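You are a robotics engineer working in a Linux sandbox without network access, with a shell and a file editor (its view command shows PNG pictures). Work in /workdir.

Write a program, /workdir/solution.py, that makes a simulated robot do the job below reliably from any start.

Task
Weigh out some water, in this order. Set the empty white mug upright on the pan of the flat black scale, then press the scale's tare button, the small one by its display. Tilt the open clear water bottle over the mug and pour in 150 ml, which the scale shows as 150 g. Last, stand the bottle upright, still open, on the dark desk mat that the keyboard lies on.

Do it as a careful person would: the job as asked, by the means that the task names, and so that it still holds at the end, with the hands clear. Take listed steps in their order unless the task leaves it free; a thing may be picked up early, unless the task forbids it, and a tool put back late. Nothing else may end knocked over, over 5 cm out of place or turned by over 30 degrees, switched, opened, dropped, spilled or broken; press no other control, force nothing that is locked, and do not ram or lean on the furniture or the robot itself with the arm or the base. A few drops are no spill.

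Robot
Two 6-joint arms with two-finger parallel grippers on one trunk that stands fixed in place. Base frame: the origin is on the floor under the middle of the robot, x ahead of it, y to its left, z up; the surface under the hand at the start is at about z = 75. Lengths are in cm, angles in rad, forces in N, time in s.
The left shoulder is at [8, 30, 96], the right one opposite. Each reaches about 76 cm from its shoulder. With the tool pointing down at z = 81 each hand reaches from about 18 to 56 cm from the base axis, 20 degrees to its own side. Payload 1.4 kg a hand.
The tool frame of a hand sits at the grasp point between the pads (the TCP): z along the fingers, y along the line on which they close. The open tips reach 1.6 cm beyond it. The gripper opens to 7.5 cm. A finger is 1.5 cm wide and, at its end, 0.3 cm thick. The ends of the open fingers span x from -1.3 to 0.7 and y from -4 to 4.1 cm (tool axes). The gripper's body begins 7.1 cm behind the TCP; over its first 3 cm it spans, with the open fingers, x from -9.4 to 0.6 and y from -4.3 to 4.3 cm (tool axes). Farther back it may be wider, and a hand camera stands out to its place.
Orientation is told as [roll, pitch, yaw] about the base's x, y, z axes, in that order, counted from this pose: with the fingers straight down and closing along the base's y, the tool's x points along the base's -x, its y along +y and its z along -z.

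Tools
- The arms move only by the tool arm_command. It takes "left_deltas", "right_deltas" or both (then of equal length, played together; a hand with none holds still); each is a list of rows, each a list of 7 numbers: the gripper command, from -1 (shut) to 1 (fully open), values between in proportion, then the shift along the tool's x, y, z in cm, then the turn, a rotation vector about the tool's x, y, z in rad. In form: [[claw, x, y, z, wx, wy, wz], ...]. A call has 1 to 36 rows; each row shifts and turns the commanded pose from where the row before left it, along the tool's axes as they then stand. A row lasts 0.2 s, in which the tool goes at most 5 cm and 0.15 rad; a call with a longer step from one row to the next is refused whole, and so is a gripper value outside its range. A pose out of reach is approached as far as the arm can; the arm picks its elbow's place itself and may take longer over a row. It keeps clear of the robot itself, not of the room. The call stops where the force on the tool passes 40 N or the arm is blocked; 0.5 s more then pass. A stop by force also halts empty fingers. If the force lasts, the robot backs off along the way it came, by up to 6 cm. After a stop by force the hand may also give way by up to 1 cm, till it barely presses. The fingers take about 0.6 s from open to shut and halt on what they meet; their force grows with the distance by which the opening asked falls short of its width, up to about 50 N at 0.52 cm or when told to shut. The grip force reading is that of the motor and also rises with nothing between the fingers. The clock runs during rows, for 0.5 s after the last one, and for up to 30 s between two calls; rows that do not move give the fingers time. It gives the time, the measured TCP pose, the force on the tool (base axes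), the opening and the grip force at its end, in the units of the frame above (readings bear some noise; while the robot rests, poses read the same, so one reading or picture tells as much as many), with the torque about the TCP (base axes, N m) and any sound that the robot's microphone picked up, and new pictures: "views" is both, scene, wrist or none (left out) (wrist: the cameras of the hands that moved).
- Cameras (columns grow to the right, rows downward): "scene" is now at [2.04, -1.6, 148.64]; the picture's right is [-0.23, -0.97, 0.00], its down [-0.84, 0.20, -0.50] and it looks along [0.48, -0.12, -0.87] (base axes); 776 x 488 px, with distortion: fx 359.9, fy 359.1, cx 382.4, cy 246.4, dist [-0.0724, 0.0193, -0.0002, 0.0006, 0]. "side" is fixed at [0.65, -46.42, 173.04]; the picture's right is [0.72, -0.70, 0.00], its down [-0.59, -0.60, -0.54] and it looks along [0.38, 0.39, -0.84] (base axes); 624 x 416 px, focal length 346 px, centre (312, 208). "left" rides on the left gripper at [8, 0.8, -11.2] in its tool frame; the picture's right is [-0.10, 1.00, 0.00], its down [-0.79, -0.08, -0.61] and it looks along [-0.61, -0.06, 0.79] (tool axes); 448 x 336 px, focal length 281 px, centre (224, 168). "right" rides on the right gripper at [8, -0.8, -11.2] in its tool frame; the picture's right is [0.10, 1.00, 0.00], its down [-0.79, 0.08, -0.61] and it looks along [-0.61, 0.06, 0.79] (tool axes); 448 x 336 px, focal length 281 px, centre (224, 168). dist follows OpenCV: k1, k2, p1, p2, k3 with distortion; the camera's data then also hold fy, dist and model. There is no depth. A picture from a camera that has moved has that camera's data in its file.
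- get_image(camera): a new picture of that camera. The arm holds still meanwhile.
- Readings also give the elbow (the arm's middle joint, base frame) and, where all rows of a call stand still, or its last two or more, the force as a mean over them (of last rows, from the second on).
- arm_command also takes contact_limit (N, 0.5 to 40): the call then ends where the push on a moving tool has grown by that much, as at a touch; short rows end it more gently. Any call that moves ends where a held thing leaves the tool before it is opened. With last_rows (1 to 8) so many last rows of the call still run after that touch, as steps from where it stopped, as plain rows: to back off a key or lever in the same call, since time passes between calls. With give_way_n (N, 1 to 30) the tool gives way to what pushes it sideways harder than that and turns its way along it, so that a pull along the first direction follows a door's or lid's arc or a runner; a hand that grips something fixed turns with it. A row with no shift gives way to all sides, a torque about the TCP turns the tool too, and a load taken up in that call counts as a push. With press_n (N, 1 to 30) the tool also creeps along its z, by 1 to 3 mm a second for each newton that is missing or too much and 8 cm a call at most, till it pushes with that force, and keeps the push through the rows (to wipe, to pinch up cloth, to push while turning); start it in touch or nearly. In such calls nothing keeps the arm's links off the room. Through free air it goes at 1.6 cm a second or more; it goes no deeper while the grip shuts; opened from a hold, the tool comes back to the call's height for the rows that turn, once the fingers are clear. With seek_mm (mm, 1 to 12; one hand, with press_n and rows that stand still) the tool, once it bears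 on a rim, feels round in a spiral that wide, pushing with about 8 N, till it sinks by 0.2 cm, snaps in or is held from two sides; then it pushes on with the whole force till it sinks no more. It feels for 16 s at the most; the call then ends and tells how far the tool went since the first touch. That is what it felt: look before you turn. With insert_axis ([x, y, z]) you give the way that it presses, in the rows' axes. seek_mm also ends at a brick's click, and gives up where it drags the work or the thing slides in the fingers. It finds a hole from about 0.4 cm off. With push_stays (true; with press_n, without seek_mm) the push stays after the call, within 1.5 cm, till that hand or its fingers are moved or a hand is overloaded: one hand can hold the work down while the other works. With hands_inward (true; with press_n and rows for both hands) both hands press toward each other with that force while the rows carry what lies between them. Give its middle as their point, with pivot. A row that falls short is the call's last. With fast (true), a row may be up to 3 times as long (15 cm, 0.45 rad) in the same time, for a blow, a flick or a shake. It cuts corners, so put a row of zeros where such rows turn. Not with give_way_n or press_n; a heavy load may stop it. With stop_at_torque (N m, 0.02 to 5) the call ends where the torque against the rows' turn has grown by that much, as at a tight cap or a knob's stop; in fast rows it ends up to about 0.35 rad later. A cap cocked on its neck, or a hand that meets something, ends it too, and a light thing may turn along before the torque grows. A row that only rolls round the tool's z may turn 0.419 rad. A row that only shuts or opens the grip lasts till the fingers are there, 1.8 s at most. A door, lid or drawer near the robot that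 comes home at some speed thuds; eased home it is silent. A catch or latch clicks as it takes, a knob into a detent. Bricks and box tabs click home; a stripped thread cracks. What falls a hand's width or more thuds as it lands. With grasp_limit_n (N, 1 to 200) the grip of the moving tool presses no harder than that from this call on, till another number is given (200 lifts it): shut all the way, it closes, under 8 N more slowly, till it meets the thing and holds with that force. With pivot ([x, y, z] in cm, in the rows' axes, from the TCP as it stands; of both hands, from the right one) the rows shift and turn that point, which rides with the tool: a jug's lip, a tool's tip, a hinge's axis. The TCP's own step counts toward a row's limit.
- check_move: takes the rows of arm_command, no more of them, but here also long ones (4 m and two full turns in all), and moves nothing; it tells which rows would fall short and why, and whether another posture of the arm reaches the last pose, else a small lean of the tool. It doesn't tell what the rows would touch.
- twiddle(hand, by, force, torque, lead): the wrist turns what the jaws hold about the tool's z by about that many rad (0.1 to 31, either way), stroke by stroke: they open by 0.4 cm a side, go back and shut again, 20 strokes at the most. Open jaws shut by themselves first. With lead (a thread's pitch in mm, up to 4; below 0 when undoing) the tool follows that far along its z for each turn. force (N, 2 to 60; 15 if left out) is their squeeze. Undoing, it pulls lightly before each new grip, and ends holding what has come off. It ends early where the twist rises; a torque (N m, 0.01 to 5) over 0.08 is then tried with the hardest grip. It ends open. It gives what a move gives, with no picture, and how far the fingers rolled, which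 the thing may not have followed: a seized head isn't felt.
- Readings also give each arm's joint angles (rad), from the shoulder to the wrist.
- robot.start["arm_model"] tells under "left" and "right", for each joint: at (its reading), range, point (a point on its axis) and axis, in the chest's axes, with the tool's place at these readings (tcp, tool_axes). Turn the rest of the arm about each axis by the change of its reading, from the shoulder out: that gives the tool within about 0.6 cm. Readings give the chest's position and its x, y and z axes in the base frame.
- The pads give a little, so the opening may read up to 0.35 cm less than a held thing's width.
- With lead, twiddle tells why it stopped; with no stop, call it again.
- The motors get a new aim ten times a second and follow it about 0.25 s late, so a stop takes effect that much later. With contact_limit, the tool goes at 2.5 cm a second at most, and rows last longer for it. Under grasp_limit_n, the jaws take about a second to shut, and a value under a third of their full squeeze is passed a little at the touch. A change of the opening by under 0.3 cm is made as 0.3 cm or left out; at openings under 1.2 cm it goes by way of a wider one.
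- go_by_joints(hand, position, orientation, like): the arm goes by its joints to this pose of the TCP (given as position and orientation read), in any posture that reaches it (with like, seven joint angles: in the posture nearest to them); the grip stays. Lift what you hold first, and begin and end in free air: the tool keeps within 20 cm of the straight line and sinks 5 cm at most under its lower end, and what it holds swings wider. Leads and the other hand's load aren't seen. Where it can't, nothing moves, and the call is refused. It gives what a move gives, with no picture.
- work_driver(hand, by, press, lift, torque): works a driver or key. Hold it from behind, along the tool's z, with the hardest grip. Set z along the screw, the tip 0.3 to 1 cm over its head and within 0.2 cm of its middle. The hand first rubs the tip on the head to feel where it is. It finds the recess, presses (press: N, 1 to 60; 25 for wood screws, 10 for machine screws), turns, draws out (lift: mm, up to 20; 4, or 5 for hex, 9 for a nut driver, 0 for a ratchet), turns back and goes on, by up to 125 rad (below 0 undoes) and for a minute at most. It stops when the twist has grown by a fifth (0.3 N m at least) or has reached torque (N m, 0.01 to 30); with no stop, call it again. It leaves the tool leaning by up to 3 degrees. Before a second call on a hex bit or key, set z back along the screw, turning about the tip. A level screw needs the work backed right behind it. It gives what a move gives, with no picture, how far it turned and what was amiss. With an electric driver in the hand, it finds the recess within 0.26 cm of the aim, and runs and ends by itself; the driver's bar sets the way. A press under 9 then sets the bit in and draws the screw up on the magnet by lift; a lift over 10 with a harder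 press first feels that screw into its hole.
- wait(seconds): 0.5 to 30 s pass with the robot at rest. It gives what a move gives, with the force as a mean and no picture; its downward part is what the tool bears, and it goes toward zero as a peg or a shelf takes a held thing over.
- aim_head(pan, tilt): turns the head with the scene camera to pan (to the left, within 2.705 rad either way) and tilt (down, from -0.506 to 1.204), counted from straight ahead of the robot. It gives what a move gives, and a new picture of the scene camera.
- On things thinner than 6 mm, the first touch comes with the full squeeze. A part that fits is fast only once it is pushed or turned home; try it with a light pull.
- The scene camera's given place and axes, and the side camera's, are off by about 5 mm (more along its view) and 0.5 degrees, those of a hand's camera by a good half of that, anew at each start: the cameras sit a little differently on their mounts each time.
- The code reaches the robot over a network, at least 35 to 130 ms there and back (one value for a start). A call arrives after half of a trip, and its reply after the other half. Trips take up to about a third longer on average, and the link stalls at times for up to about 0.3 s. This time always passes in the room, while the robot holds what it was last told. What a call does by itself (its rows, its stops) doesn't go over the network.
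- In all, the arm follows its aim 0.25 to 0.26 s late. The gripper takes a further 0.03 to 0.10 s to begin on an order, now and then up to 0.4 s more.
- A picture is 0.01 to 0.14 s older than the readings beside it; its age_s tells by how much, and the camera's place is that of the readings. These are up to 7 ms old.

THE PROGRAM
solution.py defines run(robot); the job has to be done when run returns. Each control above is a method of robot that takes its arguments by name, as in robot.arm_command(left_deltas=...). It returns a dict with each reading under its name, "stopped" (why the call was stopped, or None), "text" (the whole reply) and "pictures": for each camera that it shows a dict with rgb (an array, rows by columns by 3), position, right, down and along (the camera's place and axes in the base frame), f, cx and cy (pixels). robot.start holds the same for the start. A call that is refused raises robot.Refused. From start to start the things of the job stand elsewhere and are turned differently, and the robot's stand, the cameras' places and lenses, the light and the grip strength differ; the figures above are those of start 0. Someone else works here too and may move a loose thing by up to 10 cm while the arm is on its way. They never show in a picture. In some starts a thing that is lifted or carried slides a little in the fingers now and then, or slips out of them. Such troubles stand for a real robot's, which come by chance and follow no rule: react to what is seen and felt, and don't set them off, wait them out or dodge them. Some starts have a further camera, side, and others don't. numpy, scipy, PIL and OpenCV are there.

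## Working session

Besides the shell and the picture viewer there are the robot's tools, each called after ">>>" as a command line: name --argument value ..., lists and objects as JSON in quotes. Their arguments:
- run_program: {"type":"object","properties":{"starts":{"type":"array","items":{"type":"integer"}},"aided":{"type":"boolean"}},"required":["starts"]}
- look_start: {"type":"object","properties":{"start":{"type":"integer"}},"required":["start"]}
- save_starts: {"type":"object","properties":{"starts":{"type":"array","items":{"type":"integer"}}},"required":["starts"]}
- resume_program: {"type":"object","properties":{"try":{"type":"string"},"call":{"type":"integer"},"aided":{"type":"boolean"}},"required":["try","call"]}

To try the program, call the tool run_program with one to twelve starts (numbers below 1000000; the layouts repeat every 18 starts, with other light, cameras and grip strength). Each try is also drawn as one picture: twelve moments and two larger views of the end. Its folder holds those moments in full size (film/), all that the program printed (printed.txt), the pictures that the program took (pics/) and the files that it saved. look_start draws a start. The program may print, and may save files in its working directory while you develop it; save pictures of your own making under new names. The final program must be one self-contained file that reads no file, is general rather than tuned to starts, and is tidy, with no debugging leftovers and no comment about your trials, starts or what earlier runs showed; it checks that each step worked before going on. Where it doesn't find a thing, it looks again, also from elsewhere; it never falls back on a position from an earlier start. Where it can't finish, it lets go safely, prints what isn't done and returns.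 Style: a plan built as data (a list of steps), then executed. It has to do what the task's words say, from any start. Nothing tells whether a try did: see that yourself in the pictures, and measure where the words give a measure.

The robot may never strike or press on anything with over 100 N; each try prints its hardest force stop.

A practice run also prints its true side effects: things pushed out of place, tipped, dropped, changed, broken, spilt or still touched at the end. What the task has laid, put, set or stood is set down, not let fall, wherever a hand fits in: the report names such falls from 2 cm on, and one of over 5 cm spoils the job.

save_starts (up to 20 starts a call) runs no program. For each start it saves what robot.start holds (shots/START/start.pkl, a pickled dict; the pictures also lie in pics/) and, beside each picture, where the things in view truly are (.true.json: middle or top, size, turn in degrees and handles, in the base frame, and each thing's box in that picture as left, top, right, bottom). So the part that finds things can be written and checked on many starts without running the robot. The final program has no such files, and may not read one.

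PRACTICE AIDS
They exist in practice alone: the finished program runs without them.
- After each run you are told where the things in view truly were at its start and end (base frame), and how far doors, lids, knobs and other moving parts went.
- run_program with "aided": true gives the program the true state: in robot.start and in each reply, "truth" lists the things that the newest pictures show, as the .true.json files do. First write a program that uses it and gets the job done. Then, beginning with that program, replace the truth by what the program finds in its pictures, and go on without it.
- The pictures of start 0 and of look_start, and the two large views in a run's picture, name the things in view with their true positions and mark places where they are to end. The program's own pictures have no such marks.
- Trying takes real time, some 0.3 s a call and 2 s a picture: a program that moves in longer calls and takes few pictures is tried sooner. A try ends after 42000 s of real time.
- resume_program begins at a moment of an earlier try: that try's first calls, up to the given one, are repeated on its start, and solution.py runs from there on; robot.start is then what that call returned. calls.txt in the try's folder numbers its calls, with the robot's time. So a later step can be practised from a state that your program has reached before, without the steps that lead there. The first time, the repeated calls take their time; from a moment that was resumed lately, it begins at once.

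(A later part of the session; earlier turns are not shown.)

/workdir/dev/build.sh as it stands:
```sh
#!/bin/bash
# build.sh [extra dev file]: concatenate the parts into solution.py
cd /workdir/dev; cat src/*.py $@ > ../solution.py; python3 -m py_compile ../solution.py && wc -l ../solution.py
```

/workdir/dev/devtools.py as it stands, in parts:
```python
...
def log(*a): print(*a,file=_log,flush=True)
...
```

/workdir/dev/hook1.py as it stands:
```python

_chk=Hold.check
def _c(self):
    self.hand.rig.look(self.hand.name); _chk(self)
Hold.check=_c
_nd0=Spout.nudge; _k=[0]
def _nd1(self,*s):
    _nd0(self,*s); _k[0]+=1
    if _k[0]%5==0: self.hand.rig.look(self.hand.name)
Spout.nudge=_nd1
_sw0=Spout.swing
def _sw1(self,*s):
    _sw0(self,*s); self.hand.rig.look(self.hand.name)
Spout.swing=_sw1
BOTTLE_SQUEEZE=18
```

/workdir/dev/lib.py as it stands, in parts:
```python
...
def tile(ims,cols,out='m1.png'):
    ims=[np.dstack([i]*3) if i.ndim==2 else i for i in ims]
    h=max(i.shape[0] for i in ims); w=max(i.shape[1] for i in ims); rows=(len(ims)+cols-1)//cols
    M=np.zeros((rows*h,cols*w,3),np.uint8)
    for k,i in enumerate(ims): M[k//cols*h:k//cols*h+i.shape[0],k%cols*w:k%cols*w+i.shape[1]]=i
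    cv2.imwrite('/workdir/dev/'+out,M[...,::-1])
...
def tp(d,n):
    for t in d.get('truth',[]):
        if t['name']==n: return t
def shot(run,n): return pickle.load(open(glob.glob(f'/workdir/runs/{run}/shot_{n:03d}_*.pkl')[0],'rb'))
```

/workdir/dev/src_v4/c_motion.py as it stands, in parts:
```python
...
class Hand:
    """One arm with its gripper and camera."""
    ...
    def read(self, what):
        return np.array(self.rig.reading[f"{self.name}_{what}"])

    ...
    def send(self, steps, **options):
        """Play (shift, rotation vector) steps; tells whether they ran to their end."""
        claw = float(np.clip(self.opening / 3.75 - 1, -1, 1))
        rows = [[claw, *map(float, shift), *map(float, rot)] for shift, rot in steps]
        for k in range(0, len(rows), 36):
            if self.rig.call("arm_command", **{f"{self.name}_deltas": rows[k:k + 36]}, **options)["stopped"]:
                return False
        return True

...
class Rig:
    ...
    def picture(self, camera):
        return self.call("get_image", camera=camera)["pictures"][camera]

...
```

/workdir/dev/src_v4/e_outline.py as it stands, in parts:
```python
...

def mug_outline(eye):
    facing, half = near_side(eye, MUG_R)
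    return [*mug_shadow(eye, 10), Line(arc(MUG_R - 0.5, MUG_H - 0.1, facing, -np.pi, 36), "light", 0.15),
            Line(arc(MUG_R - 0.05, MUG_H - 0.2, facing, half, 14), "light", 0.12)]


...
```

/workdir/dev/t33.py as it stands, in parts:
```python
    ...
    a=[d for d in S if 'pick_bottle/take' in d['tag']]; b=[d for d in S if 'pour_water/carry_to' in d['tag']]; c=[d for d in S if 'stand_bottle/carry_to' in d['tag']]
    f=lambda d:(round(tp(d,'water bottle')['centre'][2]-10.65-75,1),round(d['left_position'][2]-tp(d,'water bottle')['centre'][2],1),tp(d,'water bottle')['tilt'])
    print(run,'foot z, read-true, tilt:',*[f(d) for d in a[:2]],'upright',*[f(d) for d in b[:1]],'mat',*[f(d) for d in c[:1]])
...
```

View /workdir/dev/m1.png

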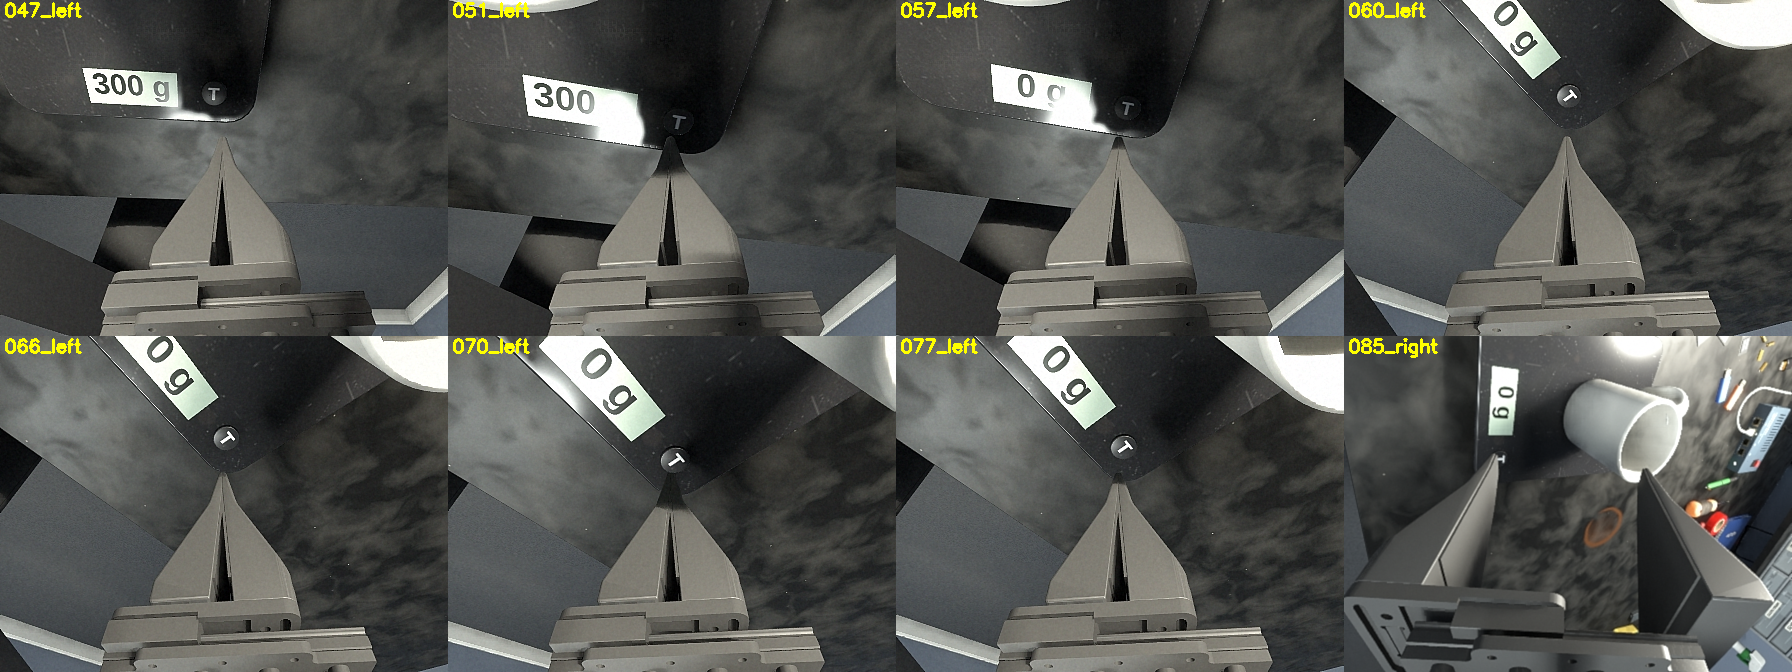

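```bash
cd /workdir/dev; python3 - <<'E'
import cv2,numpy as np
r='/workdir/runs/025_start243/pics/'
T=[]
for n in ('100_left','101_right','104_right','106_right','112_right','115_left','168_right','173_right'):
    im=cv2.imread(r+n+'.png'); im=(255*(im/255.)**.75).astype(np.uint8); cv2.putText(im,n,(4,16),0,.6,(0,255,255),2); T.append(im)
cv2.imwrite('m1.png',np.vstack([np.hstack(T[:4]),np.hstack(T[4:])]))
E
sed -n 76,100p ../runs/025_start243/calls.txt | tr '\n' ';' | sed 's/arm_command/A/g; s/get_image/I/g; s/ s / /g'; ls ../runs/025_start243/film; sed -n 200,280p src/g_plan.py
```

```text
76 106.4 A;77 106.5 I;78 112.5 A;79 113.7 A;80 113.8 I;81 114.0 I;82 119.4 A;83 120.8 A;84 121.8 A;85 121.9 I;86 122.1 I;87 128.2 A;88 128.3 I;89 129.0 I;90 129.2 I;91 130.9 A;92 132.3 wait;93 132.4 I;94 133.8 wait;95 134.0 I;96 134.1 I;97 135.5 A;98 135.6 I;99 139.7 A;100 140.9 A;00_0s.png
01_22s.png
02_42s.png
03_60s.png
04_82s.png
05_104s.png
06_128s.png
07_167s.png
08_192s.png
09_216s.png
10_273s.png
11_307s.png
    """How far the mouth stays back from the middle of the mug's rim, and above it, at each of TILTS."""
    def above(tilt, back):
        axes = turn((0, tilt, 0)) @ grip.axes(twist)
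        centres, radii = (grip.shape[:, :3] - grip.point(BOTTLE_H)) @ axes.T - (back, 0, 0), grip.shape[:, 3]
        side = np.maximum(np.linalg.norm(centres[:, :2], axis=1) - MUG_R, 0)
        reach = radii + (2.8 if tilt <= SAFE_TILT else 1.2)
        over_mug = (np.sqrt(np.maximum(reach ** 2 - side ** 2, 0)) - centres[:, 2])[side < reach]
        over_pan = radii + 2.8 - MUG_H - centres[:, 2]
        return max(*over_mug, *over_pan)

    throw = 0.75 * np.sqrt(above(TILTS[8], 1.5) - 1.1)          # how far the stream carries as it falls to the rim
    backs = np.interp(np.degrees(TILTS), (0, 48, 64), (13, throw + 0.7, throw))
    return np.array([(back, above(tilt, back)) for tilt, back in zip(TILTS, backs)])


@dataclass
class Pour:
    """The bottle tips towards `toward`; upright, the fingers point `twist` round from there."""
    grip: BottleGrip
    toward: float
    twist: float
    track: np.ndarray

    def mouth(self, rim, tilt):
        back, above = (np.interp(tilt, TILTS, values) for values in self.track.T)
        return rim - back * heading(self.toward) + above * UP

    def pose(self, rim, tilt):
        axes = turn(tilt * heading(self.toward + np.pi / 2)) @ self.grip.axes(self.toward + self.twist)
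        return tool_pose(axes, self.grip.point(BOTTLE_H), self.mouth(rim, tilt))

    def resembles(self, other):
        return (self.grip.roll == other.grip.roll and abs(wrap(self.toward - other.toward)) < 0.35
                and abs(self.twist - other.twist) < 0.6)


def plan_pours(arm, grip, mug, scale):
    """Ways to tip the bottle, ranked: best with its mouth low, its weight on a finger and the display left free."""
    tracks = {twist: mouth_track(grip, twist) for twist in np.radians([35, 45, 60, 75, 90, -35, -45, -60, -75, -90])}
    options = [Pour(grip, toward, *item) for toward in all_round(7.5) for item in tracks.items()]
    poses = [[o.pose(mug.rim, tilt) for tilt in TILTS] for o in options]
    body, handle = mug.columns
    merits = np.minimum(merit(Space(arm, grip.shape, [body], floor=CLUTTER_Z), poses, 1.2),
                        merit(Space(arm, grip.shape, [handle], floor=DESK_Z), poses))
    sideways = np.array([np.cos(o.toward - bearing(scale[:3, 0])) for o in options])
    pivoting = (1.5 if grip.roll else 0.5) * np.cos([o.twist for o in options])
    costs = 0.7 * np.maximum(sideways + 0.2, 0) + pivoting + [0.12 * o.track[7:10, 1].mean() for o in options]
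    return ranked(options, merits, costs)


def plan_watch(hand, columns, scale, mug, pour, pourer):
    """Poses, the best first, from which the free hand sees the display and the bottle's mouth over the mug."""
    rng, n = np.random.default_rng(1), 50000
    display = apply(scale, DISPLAY)
    rings = [apply(pour.pose(mug.rim, tilt), pour.grip.point(RING_H)) for tilt in (SAFE_TILT, TILTS[8])]
    targets = np.array([*display_corners(scale), mug.rim, *rings])
    away, elevation = rng.uniform(20, 38, n), rng.uniform(*np.radians([42, 80]), n)
    eyes = display + away[:, None] * Kinematics.ray(rng.uniform(-np.pi, np.pi, n), np.pi / 2 - elevation)
    along = unit(unit(targets[2:6] - eyes[:, None]).mean(1) + rng.normal(0, 0.2, (n, 3)))
    right = unit(np.cross(UP, along))
    right = unit(right + np.tan(rng.uniform(-1.2, 1.2, (n, 1))) * np.cross(along, right))
    cameras = np.tile(np.eye(4), (n, 1, 1))
    cameras[:, :3, :3], cameras[:, :3, 3] = np.stack([right, np.cross(along, right), along], -1), eyes
    poses = cameras @ np.linalg.inv(hand.camera)
    sight = np.concatenate([in_sight(hand, part, targets, 7.5) for part in np.array_split(poses, n // 500)])
    cost = 0.04 * away + 0.05 * np.maximum(away - 32, 0) + 2.5 * np.maximum(abs(elevation - np.radians(64)) - 0.2, 0)
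    cost += np.maximum(0.55 - abs(unit(rings[0] - eyes) @ heading(pour.toward)), 0)
    keep = np.flatnonzero((sight > 0.15) & (hand.arm.slack(hand.arm.joints(poses)) > 0.12))
    keep = keep[np.argsort((cost - sight)[keep])[:1500]]
    if not len(keep):
        return []
    poses, eyes, sight, cost = poses[keep], eyes[keep], sight[keep], cost[keep]

    tipped = [pour.pose(mug.rim, tilt) for tilt in np.radians([0, 25, 50, 70, 90])]
    space = Space(hand.arm, hand_balls(7.5), columns, pourer.arm.sweep(tipped, pour.grip.shape), CLUTTER_Z)
    ease = merit(space, poses[:, None], 4.5)
    centres, radii = pourer.arm.balls(pourer.arm.joints(tipped[2:]), pour.grip.shape)
    blocks = np.column_stack([centres[:, :-5].reshape(-1, 3), np.tile(radii[:-5] - 0.6, 3)])
    gaps = np.array([min(*sight_gap(eye, targets, blocks), *sight_gap(eye, targets[:4], mug.balls)) for eye in eyes])
    score = np.minimum.reduce([sight, ease, gaps / 1.5]) - cost
    return [poses[k] for k in np.argsort(-score) if ease[k] > 0.25 and gaps[k] > 0]
```

View /workdir/dev/m1.png

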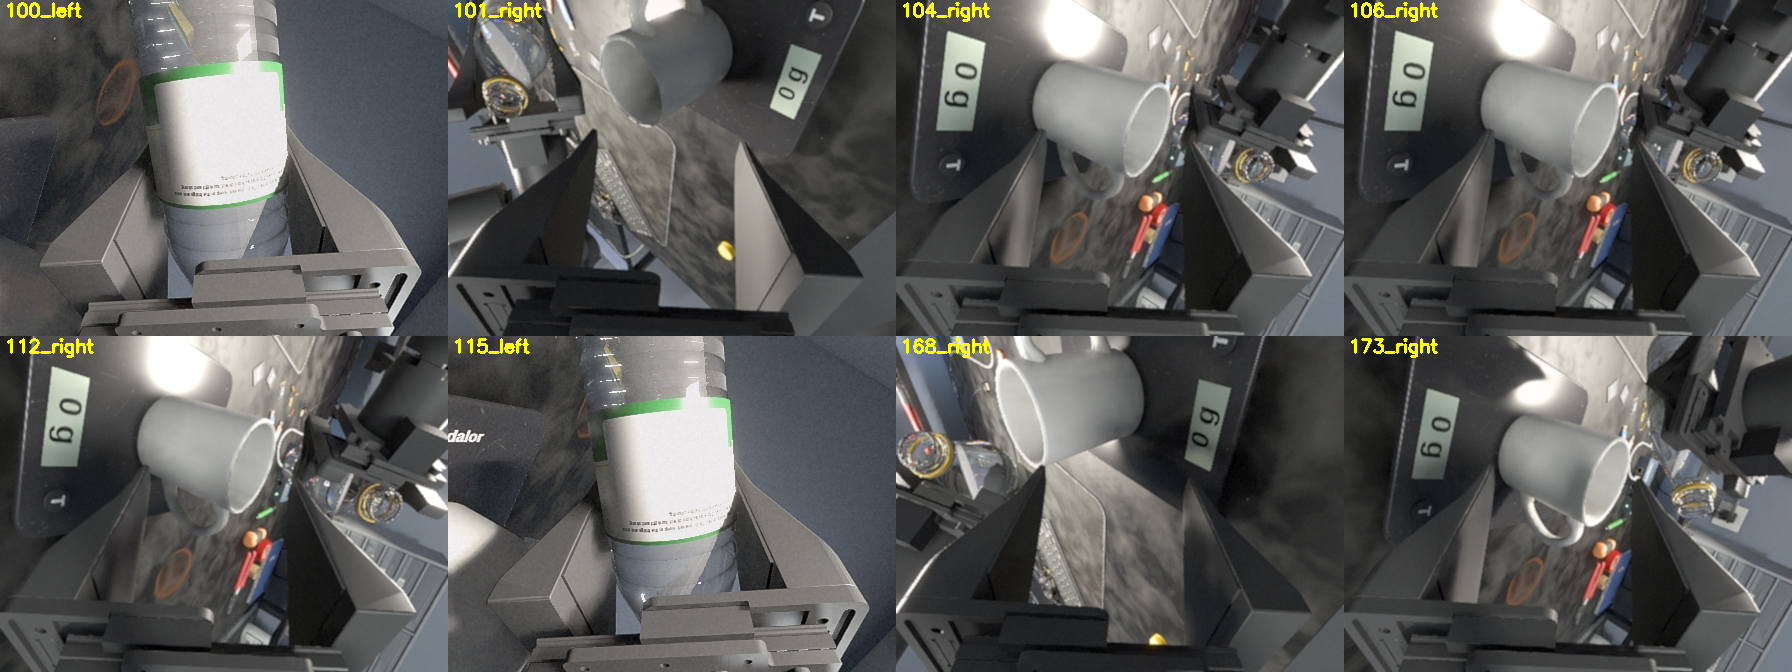

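```bash
cd /workdir/dev; cat >> devtools.py <<'E'
_send=Hand.send
def _sd(self,steps,**k):
    ok=_send(self,steps,**k)
    if not ok or 'contact_limit' in k: log('      STOP q',self.read('joint angles'),'rows',len(steps),np.array([np.concatenate(s) for s in steps[:2]]).round(3).tolist(),'truth',[(t['name'],t.get('slid'),t.get('centre')) for t in self.rig.reading.get('truth',[]) if 'tare' in t['name']])
    return ok
Hand.send=_sd
E
./build.sh devtools.py
```

```text
2066 ../solution.py
```

>>> run_program --starts '[243,244]' --aided true

```text
start 243: the program ran to its end; ended at 203 s after 175 calls; force stops 0; side effects: none; picture: runs/026_start243/film.png
truly, at the start (base frame, cm): mug middle [45.2, -19.9, 79.7], turned -142.0 degrees; parts scale pan top [44.8, -1.0, 76.8], turned -90.0 degrees; parts scale tare button middle [34.4, -6.5, 76.9], slid to -0.0 (shut 0.0, open 0.2); water bottle middle [39.3, 27.1, 85.6], turned -41.0 degrees; desk mat middle [65.9, 36.5, 75.1], turned -93.0 degrees; lid middle [35.0, 35.0, 75.6], turned -90.0 degrees; Alt Gr key middle [65.5, 40.8, 76.2], slid to -0.0 (shut 0.0, open 0.2); right Ctrl key middle [66.7, 39.0, 76.2], slid to -0.0 (shut 0.0, open 0.2); down arrow key middle [68.2, 35.6, 76.2], slid to -0.0 (shut 0.0, open 0.2); right arrow key middle [69.3, 34.0, 76.2], slid to -0.0 (shut 0.0, open 0.2); up arrow key middle [69.1, 36.1, 76.3], slid to -0.0 (shut 0.0, open 0.2); space bar middle [62.4, 45.8, 76.2], slid to -0.0 (shut 0.0, open 0.2); full stop key middle [67.9, 40.4, 76.4], slid to -0.0 (shut 0.0, open 0.2); Comma key middle [66.9, 42.0, 76.4], slid to -0.0 (shut 0.0, open 0.2); Slash key middle [68.9, 38.8, 76.4], slid to -0.0 (shut 0.0, open 0.2); M key middle [65.9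, 43.6, 76.4], slid to -0.0 (shut 0.0, open 0.2)
truly, at the end (base frame, cm): mug middle [44.7, -3.1, 81.5], turned -90.0 degrees; parts scale pan top [44.8, -1.0, 76.8], turned -90.0 degrees; parts scale tare button middle [34.4, -6.5, 76.9], slid to -0.0 (shut 0.0, open 0.2); water bottle middle [60.3, 22.5, 85.9], turned -56.0 degrees; desk mat middle [65.9, 36.5, 75.1], turned -93.0 degrees; lid middle [35.0, 35.0, 75.6], turned -90.0 degrees
truly, parts that move: parts scale tare button slides from 0 (shut) to 2 (open) mm: -0 at the start, -0 to 2 on the way, -0 at the end; Alt Gr key slides from 0 (shut) to 2 (open) mm: -0 at the start, -0 to -0 on the way, -0 at the end; right Ctrl key slides from 0 (shut) to 2 (open) mm: -0 at the start, -0 to -0 on the way, -0 at the end; down arrow key slides from 0 (shut) to 2 (open) mm: -0 at the start, -0 to -0 on the way, -0 at the end; right arrow key slides from 0 (shut) to 2 (open) mm: -0 at the start, -0 to -0 on the way, -0 at the end; up arrow key slides from 0 (shut) to 2 (open) mm: -0 at the start, -0 to -0 on the way, -0 at the end; space bar slides from 0 (shut) to 2 (open) mm: -0 at the start, -0 to -0 on the way, -0 at the end; full stop key slides from 0 (shut) to 2 (open) mm: -0 at the start, -0 to -0 on the way, -0 at the end
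Done; the scale shows 150 g.

start 244: the program ran to its end; ended at 224 s after 145 calls; force stops 0; side effects: spilled 13 ml or g; something was spilt; picture: runs/026_start244/film.png
truly, at the start (base frame, cm): mug middle [52.9, 8.7, 79.7], turned 123.0 degrees; parts scale pan top [39.5, 31.0, 76.8], turned -45.0 degrees; parts scale tare button middle [36.0, 19.7, 76.9], slid to -0.0 (shut 0.0, open 0.2); water bottle middle [17.0, 51.0, 85.6], turned 156.0 degrees; desk mat middle [27.8, 72.4, 75.1], turned -48.0 degrees; parts scale middle [38.2, 29.7, 75.9], turned -45.0 degrees; memory card middle [44.5, 51.3, 75.1], turned -5.0 degrees; memory card middle [47.7, 55.3, 75.1], turned -63.0 degrees; blue backup stick middle [55.7, 53.9, 75.4], turned 65.0 degrees; spare drive middle [52.2, 59.3, 75.1], turned -21.0 degrees; orange rescue stick middle [59.7, 56.5, 75.4], turned 30.0 degrees; lid middle [7.1, 49.5, 75.6], turned -45.0 degrees
truly, at the end (base frame, cm): mug middle [40.8, 31.9, 81.5], turned 51.0 degrees; parts scale pan top [39.5, 31.0, 76.8], turned -45.0 degrees; parts scale tare button middle [36.0, 19.7, 76.9], slid to -0.0 (shut 0.0, open 0.2); water bottle middle [33.4, 63.5, 85.9], turned 156.0 degrees; desk mat middle [27.8, 72.4, 75.1], turned -48.0 degrees; lid middle [7.1, 49.5, 75.6], turned -45.0 degrees
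truly, parts that move: parts scale tare button slides from 0 (shut) to 2 (open) mm: -0 at the start, -0 to -0 on the way, -0 at the end; top pedestal drawer slides from 0 (shut) to 455 (open) mm: 0 at the start, 0 to 0 on the way, 0 at the end; space bar slides from 0 (shut) to 2 (open) mm: -0 at the start, -0 to -0 on the way, -0 at the end; left Ctrl key slides from 0 (shut) to 2 (open) mm: -0 at the start, -0 to -0 on the way, -0 at the end; C key slides from 0 (shut) to 2 (open) mm: -0 at the start, -0 to -0 on the way, -0 at the end; X key slides from 0 (shut) to 2 (open) mm: -0 at the start, -0 to -0 on the way, -0 at the end; Alt Gr key slides from 0 (shut) to 2 (open) mm: -0 at the start, -0 to -0 on the way, -0 at the end; V key slides from 0 (shut) to 2 (open) mm: -0 at the start, -0 to -0 on the way, -0 at the end
Could not pick up the mug: the left hand did not get where it should.
Done; the scale shows 271 g.
```

```bash
cd /workdir/runs/026_start244; grep -n "TROUBLE\|STOP\|FOUND" log.txt | cut -c1-260; n=$(grep -n "pick_bottle/take" log.txt | head -1 | cut -d: -f1); sed -n "$((n-6)),\$p" log.txt | grep -v "^$" | cut -c1-175 | sed 's/locate //; s/_outline//' | head -120
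```

```text
11:FOUND missing [] scale (array([39.16, 30.44, 76.8 ]), 44) mug Mug(foot=array([53.85,  6.85, 75.  ]), handle=np.float64(2.0943951023931953)) bottle [16.4  50.95 75.  ]
32:      STOP q [ 0.5   0.87  0.    0.86  1.01  1.53 -0.01] rows 2 [[-0.318, 0.012, -0.567, -0.009, 0.015, 0.004], [-0.31, 0.019, -0.571, -0.009, 0.015, 0.004]] truth [('parts scale tare button', None, [36.0, 19.7, 76.9])]
33:TROUBLE <run_path>.Trouble: the left hand did not get where it should
47:FOUND missing [] scale (array([39.17, 30.44, 76.8 ]), 44) mug Mug(foot=array([53.85,  5.45, 75.  ]), handle=np.float64(2.0943951023931953)) bottle [16.4  50.95 75.  ]
71:      STOP q [-0.16  0.21  0.    2.12  0.8   1.03 -1.46] rows 6 [[0.141, -0.007, 0.184, 0.003, 0.003, -0.0], [0.281, -0.012, 0.37, 0.005, 0.006, -0.001]] truth [('parts scale tare button', None, [36.0, 19.7, 76.9])]
73:      STOP q [-0.16  0.23  0.    2.12  0.79  1.04 -1.45] rows 3 [[0.17, 0.005, 0.219, 0.003, 0.005, -0.001], [0.337, 0.012, 0.44, 0.005, 0.01, -0.002]] truth [('parts scale tare button', None, [36.0, 19.7, 76.9])]
91:      STOP q [ 0.44  0.42  0.    2.16  0.57  1.52 -1.52] rows 7 [[0.023, 0.002, 0.203, 0.0, 0.0, 0.0], [0.046, 0.005, 0.407, 0.0, 0.001, 0.0]] truth [('parts scale tare button', None, [36.0, 19.7, 76.9])]
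156:      STOP q [-1.19  0.96  0.    1.58  0.64  0.45  1.65] rows 7 [[-0.209, -0.029, 0.098, 0.0, -0.0, -0.0], [-0.419, -0.058, 0.196, 0.0, -0.0, -0.0]] truth [('parts scale tare button', None, [36.0, 19.7, 76.9])]
158:      STOP q [-1.19  0.98  0.    1.57  0.64  0.42  1.65] rows 3 [[-0.253, -0.031, 0.105, 0.001, -0.004, 0.003], [-0.505, -0.061, 0.212, 0.001, -0.008, 0.006]] truth [('parts scale tare button', None, [36.0, 19.7, 76.9])]
#93 t149.7 pick_bottle/close_in/line/settle l n1 [10.9  55.33 83.83] F [ 0.8 -3.5  2.6] w 7.5 0.1 
#94    bottle q 0.86 at [17.86 51.88 75.46] d [ 0.19 -0.09  0.13] rot [-5.6  0.3  0. ]
#95 t151.5 pick_bottle/close_in/line l n5 [14.93 53.63 83.56] F [-3.5  2.8 -3.6] w 7.5 0.1 
#96 t152.2 pick_bottle/close_in/line/settle l n1 [14.86 53.97 83.7 ] F [-0.8  1.7 -2.3] w 7.5 0.1 
#97    bottle q 0.80 at [17.76 51.65 75.34] d [-0.1  -0.22 -0.13] rot [-5.1  0.5 -0.1]
#98 t154.5 pick_bottle/line l n7 [18.61 51.92 82.93] F [-2.3  2.1 -2.6] w 7.5 0.1 
#99 t156.2 pick_bottle/take/grip l n2 [18.64 51.91 82.9 ] F [-1.4  1.4 -0.3] w 5.9 10.8 
#100    SLIDE bottle q 0.40 [0. 0. 0.] [0. 0. 0.] seat [ 0.71 -0.   -1.38]
#101 t158.1 pick_bottle/take/line l n6 [18.36 52.32 85.68] F [-0.5  4.2 -9.2] w 5.9 10.8 
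#102 t159.1 pick_bottle/take/line/settle l n2 [18.48 51.72 86.79] F [-0.2  0.2 -4.8] w 5.9 11.0 
#103    SLIDE bottle q 0.44 [0. 0. 0.] [0. 0. 0.] seat [ 0.71 -0.   -1.38]
#104 t163.0 pour_water/carry_to l n16 [35.24 42.74 89.54] F [-0.2  6.4 -7.8] w 5.9 10.9 
#105 t164.1 pour_water/carry_to/settle l n3 [35.06 42.16 88.8 ] F [-1.3  0.5 -2.4] w 5.9 10.7 
#106 t164.9 pour_water/carry_to/settle l n1 [34.8  41.81 88.24] F [-0.8 -2.5 -2.9] w 5.9 10.7 
#107    SLIDE bottle q 0.37 [0. 0. 0.] [0. 0. 0.] seat [ 0.71 -0.   -1.38]
#108    panel q 1.00 at [39.52 30.59 75.49] d [ 2.36 -0.98 -1.31] rot [ 2.   2.1 -5.9]
#108    mug q 0.45 at [39.78 29.89 75.91] d [ 0.61 -0.55 -0.89] rot [0.8 2.9 0. ]
#108    READ 0 exp 0 true tilt 6
#109 t170.3 pour_water/swing l n20 [33.91 41.98 88.21] F [-0.5  2.3 -4.2] w 5.9 11.1 
#110 t171.4 pour_water/swing/settle l n3 [34.44 42.53 88.61] F [-2.7  0.7 -4.6] w 5.9 11.7 
#111    SLIDE bottle q 0.39 [0. 0. 0.] [0. 0. 0.] seat [ 0.71 -0.   -1.38]
#112    ring q 0.24 at [31.95 48.13 83.28] d [-0.38 -0.16 -0.36] rot [ 0. -0.  0.]
#113 t173.8 pour_water/aim/take_post/travel r n7 [32.94 16.18 93.12] F [-5.2 -6.2 -3.5] w 7.5 0.1 
#114 t174.7 pour_water/aim/take_post/travel/settle r n2 [33.11 15.91 94.13] F [5.1 8.6 2. ] w 7.5 0.1 
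#115    panel q 1.00 at [38.9  30.29 76.34] d [ 1.75 -1.28 -0.46] rot [ 2.5  0.9 -6.9]
#115    mug q 0.58 at [39.35 28.99 77.04] d [ 0.18 -1.45  0.24] rot [1.1 3.2 0.1]
#115    READ 240 exp 0 true tilt 92
#116    SLIDE bottle q 0.48 [0. 0. 0.] [0. 0. 0.] seat [ 0.71 -0.   -1.38]
#117    ring q 0.28 at [32.64 48.29 87.04] d [0.58 0.91 2.21] rot [0.1 0.1 0.1]
#118 t177.5 pour_water/aim/take_post/travel r n7 [31.01 22.5  98.41] F [ -2.4 -10.   -2.6] w 7.5 0.1 
#119 t178.5 pour_water/aim/take_post/travel/settle r n2 [30.88 22.88 97.19] F [ -3.2 -10.9  -2.1] w 7.5 0.0 
#120    panel q 0.98 at [39.13 30.19 76.08] d [ 1.97 -1.38 -0.72] rot [ 0.4  0.5 -6.3]
#120    mug q 0.66 at [39.34 28.44 77.57] d [ 0.18 -2.01  0.77] rot [-2.1  1.9  0.3]
#120    READ 267 exp 0 true tilt 92
#121    SLIDE bottle q 0.49 [0. 0. 0.] [0. 0. 0.] seat [ 0.71 -0.   -1.38]
#122    ring q 0.53 at [33.58 43.39 82.68] d [ 1.64 -4.04 -2.75] rot [ 0.2  0.1 -0.1]
#123 t181.3 pour_water/aim/swing l n7 [33.73 46.91 91.55] F [-2.4 -3.6 -3.8] w 5.9 10.3 
#124 t182.2 pour_water/aim/swing/settle l n2 [33.28 46.89 91.04] F [-0.9 -1.8 -1.2] w 5.9 11.5 
#126    READ 276 exp 0 true tilt 92
#128    READ 271 exp 0 true tilt 92
#130    READ 271 exp 0 true tilt 92
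#131 t191.2 pour_water/swing l n21 [33.79 46.13 90.91] F [ 0.7 -3.3 -0.4] w 5.9 10.5 
#132 t192.0 pour_water/swing/settle l n1 [33.46 46.23 90.94] F [ 0.7 -4.3  2.1] w 5.9 10.4 
#133    SLIDE bottle q 0.43 [0. 0. 0.] [0. 0. 0.] seat [ 0.71 -0.   -1.38]
#134 t197.5 stand_bottle/carry_to l n15 [37.5  62.82 86.42] F [-0.7 -4.9  0.2] w 5.9 10.2 
#135    SLIDE bottle q 0.63 [0. 0. 0.] [-0. -0. -0.] seat [ 1.24 -0.04 -0.34]
#136 t199.9 stand_bottle/lower l n7 [37.5  62.93 83.59] F [-1.3 -5.7  3.9] w 5.9 10.5 
      STOP q [-1.19  0.96  0.    1.58  0.64  0.45  1.65] rows 7 [[-0.209, -0.029, 0.098, 0.0, -0.0, -0.0], [-0.419, -0.058, 0.196, 0.0, -0.0, -0.0]] truth [('parts scale tare 
#137 t201.0 stand_bottle/lower l n3 [37.68 62.94 83.52] F [-2.9  1.7  3.3] w 5.9 10.5 
      STOP q [-1.19  0.98  0.    1.57  0.64  0.42  1.65] rows 3 [[-0.253, -0.031, 0.105, 0.001, -0.004, 0.003], [-0.505, -0.061, 0.212, 0.001, -0.008, 0.006]] truth [('parts s
#138 t202.2 stand_bottle/release/grip l n2 [37.71 63.3  83.06] F [-0.3 -2.7  2.8] w 7.5 0.0 
#139 t204.7 stand_bottle/release/line l n10 [30.3  66.1  83.67] F [ 1.  -5.6  1.5] w 7.5 0.0 
#140    bottle q 0.45 at [34.44 64.35 74.  ] d [-2.22  0.93 -1.3 ] rot [-3.4  2.   0.3]
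#141 t208.3 park/rise l n13 [ 31.22  67.86 104.69] F [-1.1 10.6  0.6] w 7.5 0.1 
#142 t209.2 park/rise/settle l n2 [ 31.32  67.79 105.34] F [-0.8  2.6 -1.5] w 7.5 0.0 
#143 t210.8 park/rise r n5 [ 30.93  23.47 101.27] F [ 3.1 11.5  4.1] w 7.5 0.1 
#144 t215.8 park/raise_to/travel l n22 [ 20.1   47.36 117.67] F [0.5 1.1 3.7] w 7.5 0.0 
#145 t223.5 park/raise_to/travel r n36 [ 20.26 -48.2  117.3 ] F [ 2.4 -0.8  3.7] w 7.5 0.1 
```

```bash
cd /workdir/dev; cat > t53.py <<'E'
from lib import *
run=sys.argv[1]; T=[]
for n in map(int,sys.argv[2:]):
    d=shot(run,n); c=list(d['pictures'])[0]; c=os.path.basename(glob.glob(f'/workdir/runs/{run}/shot_{n:03d}_*')[0])[9:-4]
    im=(255*(d['pictures'][c]['rgb']/255.)**.75).astype(np.uint8); t=tp(d,'water bottle')
    cv2.putText(im,f"{n} {c} {t and t['tilt']}",(4,16),0,.6,(255,255,0),2); T.append(im); print(n,t and (t['centre'],t['tilt']),d['left_position'],d['left_orientation'])
tile(T,4)
E
python3 t53.py 026_start244 97 100 103 107 111 112 116 133; grep -n "SAFE_TILT\|^TILTS" src/g_plan.py | head -3
```

```text
97 ([17.0, 51.0, 85.6], 0) [14.86, 53.97, 83.7] [0.195, 1.101, 2.969]
100 ([17.1, 51.2, 85.6], 0) [18.64, 51.91, 82.9] [0.203, 1.089, 2.964]
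103 ([17.0, 50.9, 89.5], 1) [18.48, 51.72, 86.79] [0.199, 1.078, 2.95]
107 ([33.3, 41.3, 91.3], 6) [34.8, 41.81, 88.24] [-0.003, 1.079, 2.564]
111 ([35.6, 39.6, 88.5], 92) [34.44, 42.53, 88.61] [-0.534, 0.072, 2.236]
112 ([35.6, 39.6, 88.5], 92) [34.44, 42.53, 88.61] [-0.534, 0.072, 2.236]
116 ([35.7, 39.7, 88.6], 92) [34.54, 42.58, 88.68] [-0.538, 0.073, 2.236]
133 ([34.0, 44.1, 93.1], 33) [33.46, 46.23, 90.94] [-0.002, 1.082, 2.569]
10:TILTS = np.radians([0, 12, 24, 36, 48, 55, 62, 71, 80, 88, 96, 102])
11:SAFE_TILT = TILTS[6]                        # no water runs yet
205:        reach = radii + (2.8 if tilt <= SAFE_TILT else 1.2)
```

View /workdir/dev/m1.png

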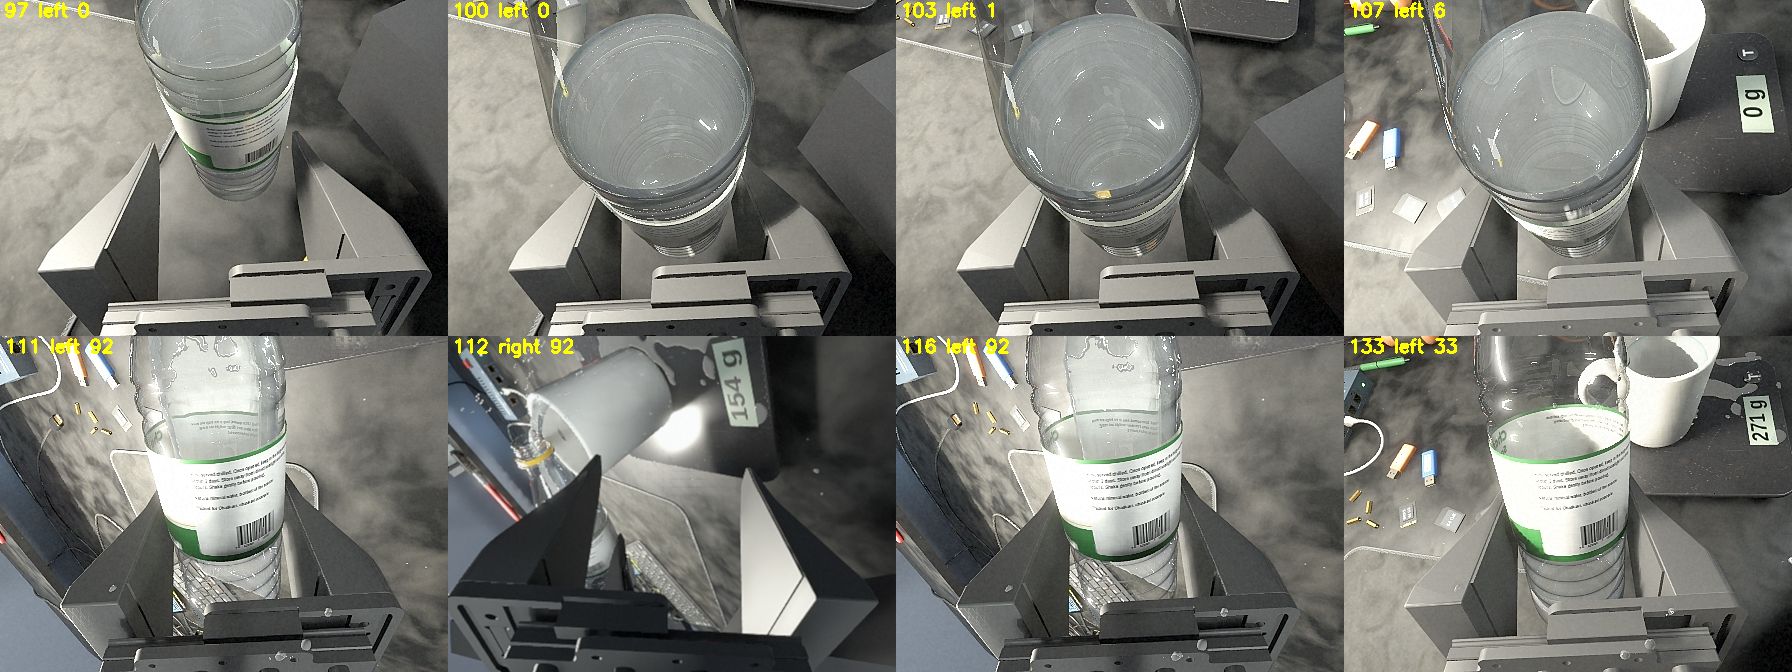

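```bash
cd /workdir/dev; cat > t54.py <<'E'
from lib import *
import re
for run in sorted(os.path.basename(r) for p in sys.argv[1:] for r in glob.glob(f'/workdir/runs/{p}*')):
    out=[]; first=None; w=None
    for f in sorted(glob.glob(f'/workdir/runs/{run}/shot_*.pkl')):
        d=pickle.load(open(f,'rb')); t=tp(d,'water bottle')
        if not t or not any(k in d['tag'] for k in('take','pour_water','stand_bottle')) or 'mug' in d['tag']: continue
        h='left' if 3.5<d['left_gripper_width']<7 else 'right' if 3.5<d['right_gripper_width']<7 else None
        if not h: continue
        R=Rotation.from_euler('xyz',d[h+'_orientation']).as_matrix()@np.diag([-1.,1,-1])
        if first is None: first=R; up=R[2]; flip=up[0]>0; dip=np.degrees(np.arcsin(-up[2])); F=d[h+'_grasp_force']; w=d[h+'_gripper_width']; hgt=d[h+'_position'][2]-75
        a=R@up; tilt=np.degrees(np.arccos(min(1,a[2]))); out.append((tilt,t['tilt'],R[2,1]))
    if not out: continue
    o=np.array(out); k=np.argmax(o[:,0]>55); m=np.argmax(o[:,0])
    tw=np.degrees(np.arcsin(min(1,abs(o[k,2])/np.sin(np.radians(max(o[k,0],1))))))
    print(run.ljust(14),'flip' if flip else '    ','dip %2.0f F %.1f w %.1f z %.1f twist %2.0f'%(dip,F,w,hgt,tw),'| before %3.0f at62 %3.0f max(%2.0f) %3.0f end %3.0f'%(o[max(k-1,0),1],o[k,1]-o[k,0],o[m,0],o[m,1]-o[m,0],o[-1,1]))
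E
python3 t54.py 009 010 012 013 014 015 016 017 019 021 023 026; grep -n "grasp_limit" exp*.py hook1.py ../runs/00[2-8]*/solution.py | cut -c1-200 | head -12
```

```text
009_start1          dip 21 F 20.8 w 5.5 z 12.6 twist 46 | before  50 at62  -3 max(91)  -4 end   4
009_start4          dip 21 F 20.3 w 5.7 z 12.6 twist 37 | before  51 at62  -2 max(88)  -2 end   2
010_start0          dip 22 F 21.3 w 5.1 z 12.6 twist 35 | before  57 at62   3 max(83)   2 end  77
010_start10    flip dip 28 F 21.7 w 5.6 z 12.6 twist 78 | before  59 at62   5 max(81)   5 end  76
010_start2          dip 21 F 20.7 w 5.1 z 12.6 twist 47 | before  53 at62  -0 max(86)  -0 end  76
010_start3          dip 22 F 20.8 w 5.5 z 12.3 twist 47 | before  55 at62   0 max(85)   1 end  76
010_start5          dip 21 F 22.6 w 5.7 z 12.7 twist 47 | before  50 at62  -3 max(89)  -3 end  76
010_start6          dip 21 F 21.9 w 5.5 z 11.8 twist 45 | before  54 at62   1 max(88)  -2 end  77
012_start0          dip 21 F 8.4 w 5.8 z 12.5 twist 45 | before   1 at62   1 max(86)  -0 end  77
012_start11         dip 21 F 9.4 w 5.8 z 12.7 twist 45 | before   2 at62  -6 max(94)  -8 end  76
012_start2          dip 21 F 10.2 w 5.8 z 12.5 twist 45 | before   2 at62  -1 max(87)  -1 end  77
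012_start7          dip 21 F 8.6 w 5.8 z 12.4 twist 45 | before   6 at62  -1 max(88)  -2 end  77
012_start8          dip 21 F 10.5 w 5.9 z 12.7 twist 35 | before   6 at62  -4 max(90)  -4 end  77
012_start9          dip 22 F 9.5 w 5.8 z 12.3 twist 35 | before   2 at62   2 max(84)   2 end  77
013_start11         dip 22 F 11.8 w 5.7 z 9.6 twist 46 | before   3 at62  -2 max(91)  -5 end   7
014_start11         dip 21 F 8.7 w 5.8 z 9.4 twist 90 | before   5 at62  -1 max(86)  -0 end   4
014_start12         dip 22 F 9.7 w 5.8 z 7.8 twist 90 | before   5 at62  -1 max(86)  -0 end   2
014_start13         dip 22 F 11.5 w 5.8 z 9.2 twist 46 | before   5 at62  -1 max(88)  -2 end   3
014_start14         dip 21 F 9.7 w 5.6 z 8.7 twist 74 | before   6 at62  -2 max(88)  -2 end   4
014_start15         dip 23 F 10.8 w 5.7 z 8.6 twist 84 | before   1 at62  -2 max(89)  -3 end   1
014_start16         dip 21 F 9.9 w 5.8 z 9.2 twist 90 | before   4 at62  -0 max(87)  -1 end   7
014_start17         dip 23 F 9.5 w 5.7 z 7.4 twist 70 | before   7 at62  -1 max(87)  -1 end   4
015_start37         dip 23 F 11.1 w 5.7 z 8.5 twist 90 | before   5 at62  -2 max(88)  -2 end   0
015_start39         dip 21 F 10.1 w 6.0 z 8.5 twist 78 | before   4 at62   1 max(86)   0 end   5
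015_start40         dip 22 F 8.3 w 5.8 z 9.4 twist 84 | before   1 at62  -2 max(87)  -1 end   2
015_start41         dip 22 F 8.6 w 6.0 z 9.7 twist 48 | before   4 at62   1 max(84)   2 end   1
015_start42         dip 21 F 8.8 w 5.9 z 8.9 twist 75 | before   5 at62   0 max(86)  -0 end   5
015_start46    flip dip 34 F 9.1 w 5.8 z 10.8 twist 90 | before   0 at62  -0 max( 6)  -4 end   2
016_start46    flip dip 24 F 9.7 w 6.0 z 10.7 twist 40 | before   9 at62 -16 max(102) -16 end  11
016_start64    flip dip 24 F 8.2 w 6.0 z 11.0 twist 42 | before   8 at62 -24 max(69) -25 end  44
016_start82    flip dip 36 F 11.3 w 5.9 z 11.4 twist 67 | before   6 at62  -2 max(87)  -1 end   1
017_start1000  flip dip 23 F 10.0 w 5.9 z 10.9 twist 40 | before  10 at62 -21 max(109) -23 end  13
017_start1001       dip 21 F 12.6 w 5.7 z 9.1 twist 90 | before   2 at62   1 max(84)   2 end   1
017_start64    flip dip 24 F 8.4 w 6.0 z 11.0 twist 42 | before   8 at62  -4 max(109) -29 end   5
019_start100   flip dip 23 F 9.9 w 5.9 z 9.9 twist 66 | before   7 at62  -0 max(87)  -1 end  14
019_start1000  flip dip 23 F 9.2 w 5.9 z 9.8 twist 66 | before   9 at62  -2 max(87)  -1 end   6
019_start64    flip dip 24 F 8.7 w 6.0 z 10.0 twist 56 | before   6 at62   0 max(87)  -0 end   3
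019_start82         dip 26 F 8.9 w 6.0 z 9.3 twist 34 | before   7 at62  -1 max(90)  -4 end   0
021_start210        dip 23 F 10.8 w 5.7 z 7.7 twist 83 | before   3 at62  -4 max(91)  -5 end   0
026_start243        dip 20 F 9.3 w 5.8 z 8.9 twist 90 | before   2 at62  -1 max(87)  -1 end   1
026_start244   flip dip 27 F 10.8 w 5.9 z 7.9 twist 34 | before   6 at62  26 max(66)  26 end  28
exp2.py:40:    L.grip(0,grasp_limit_n=25); st('shut',L); rig.tag='botshut'; rig.look('left'); tr('water bottle'); L.load=grip.balls
../runs/006_start1/solution.py:808:    L.grip(0,grasp_limit_n=25); st('shut',L); rig.tag='botshut'; rig.look('left'); tr('water bottle'); L.load=grip.balls
../runs/007_start1/solution.py:807:    L.grip(0,grasp_limit_n=25); st('shut',L); rig.tag='botshut'; rig.look('left'); tr('water bottle'); L.load=grip.balls
```

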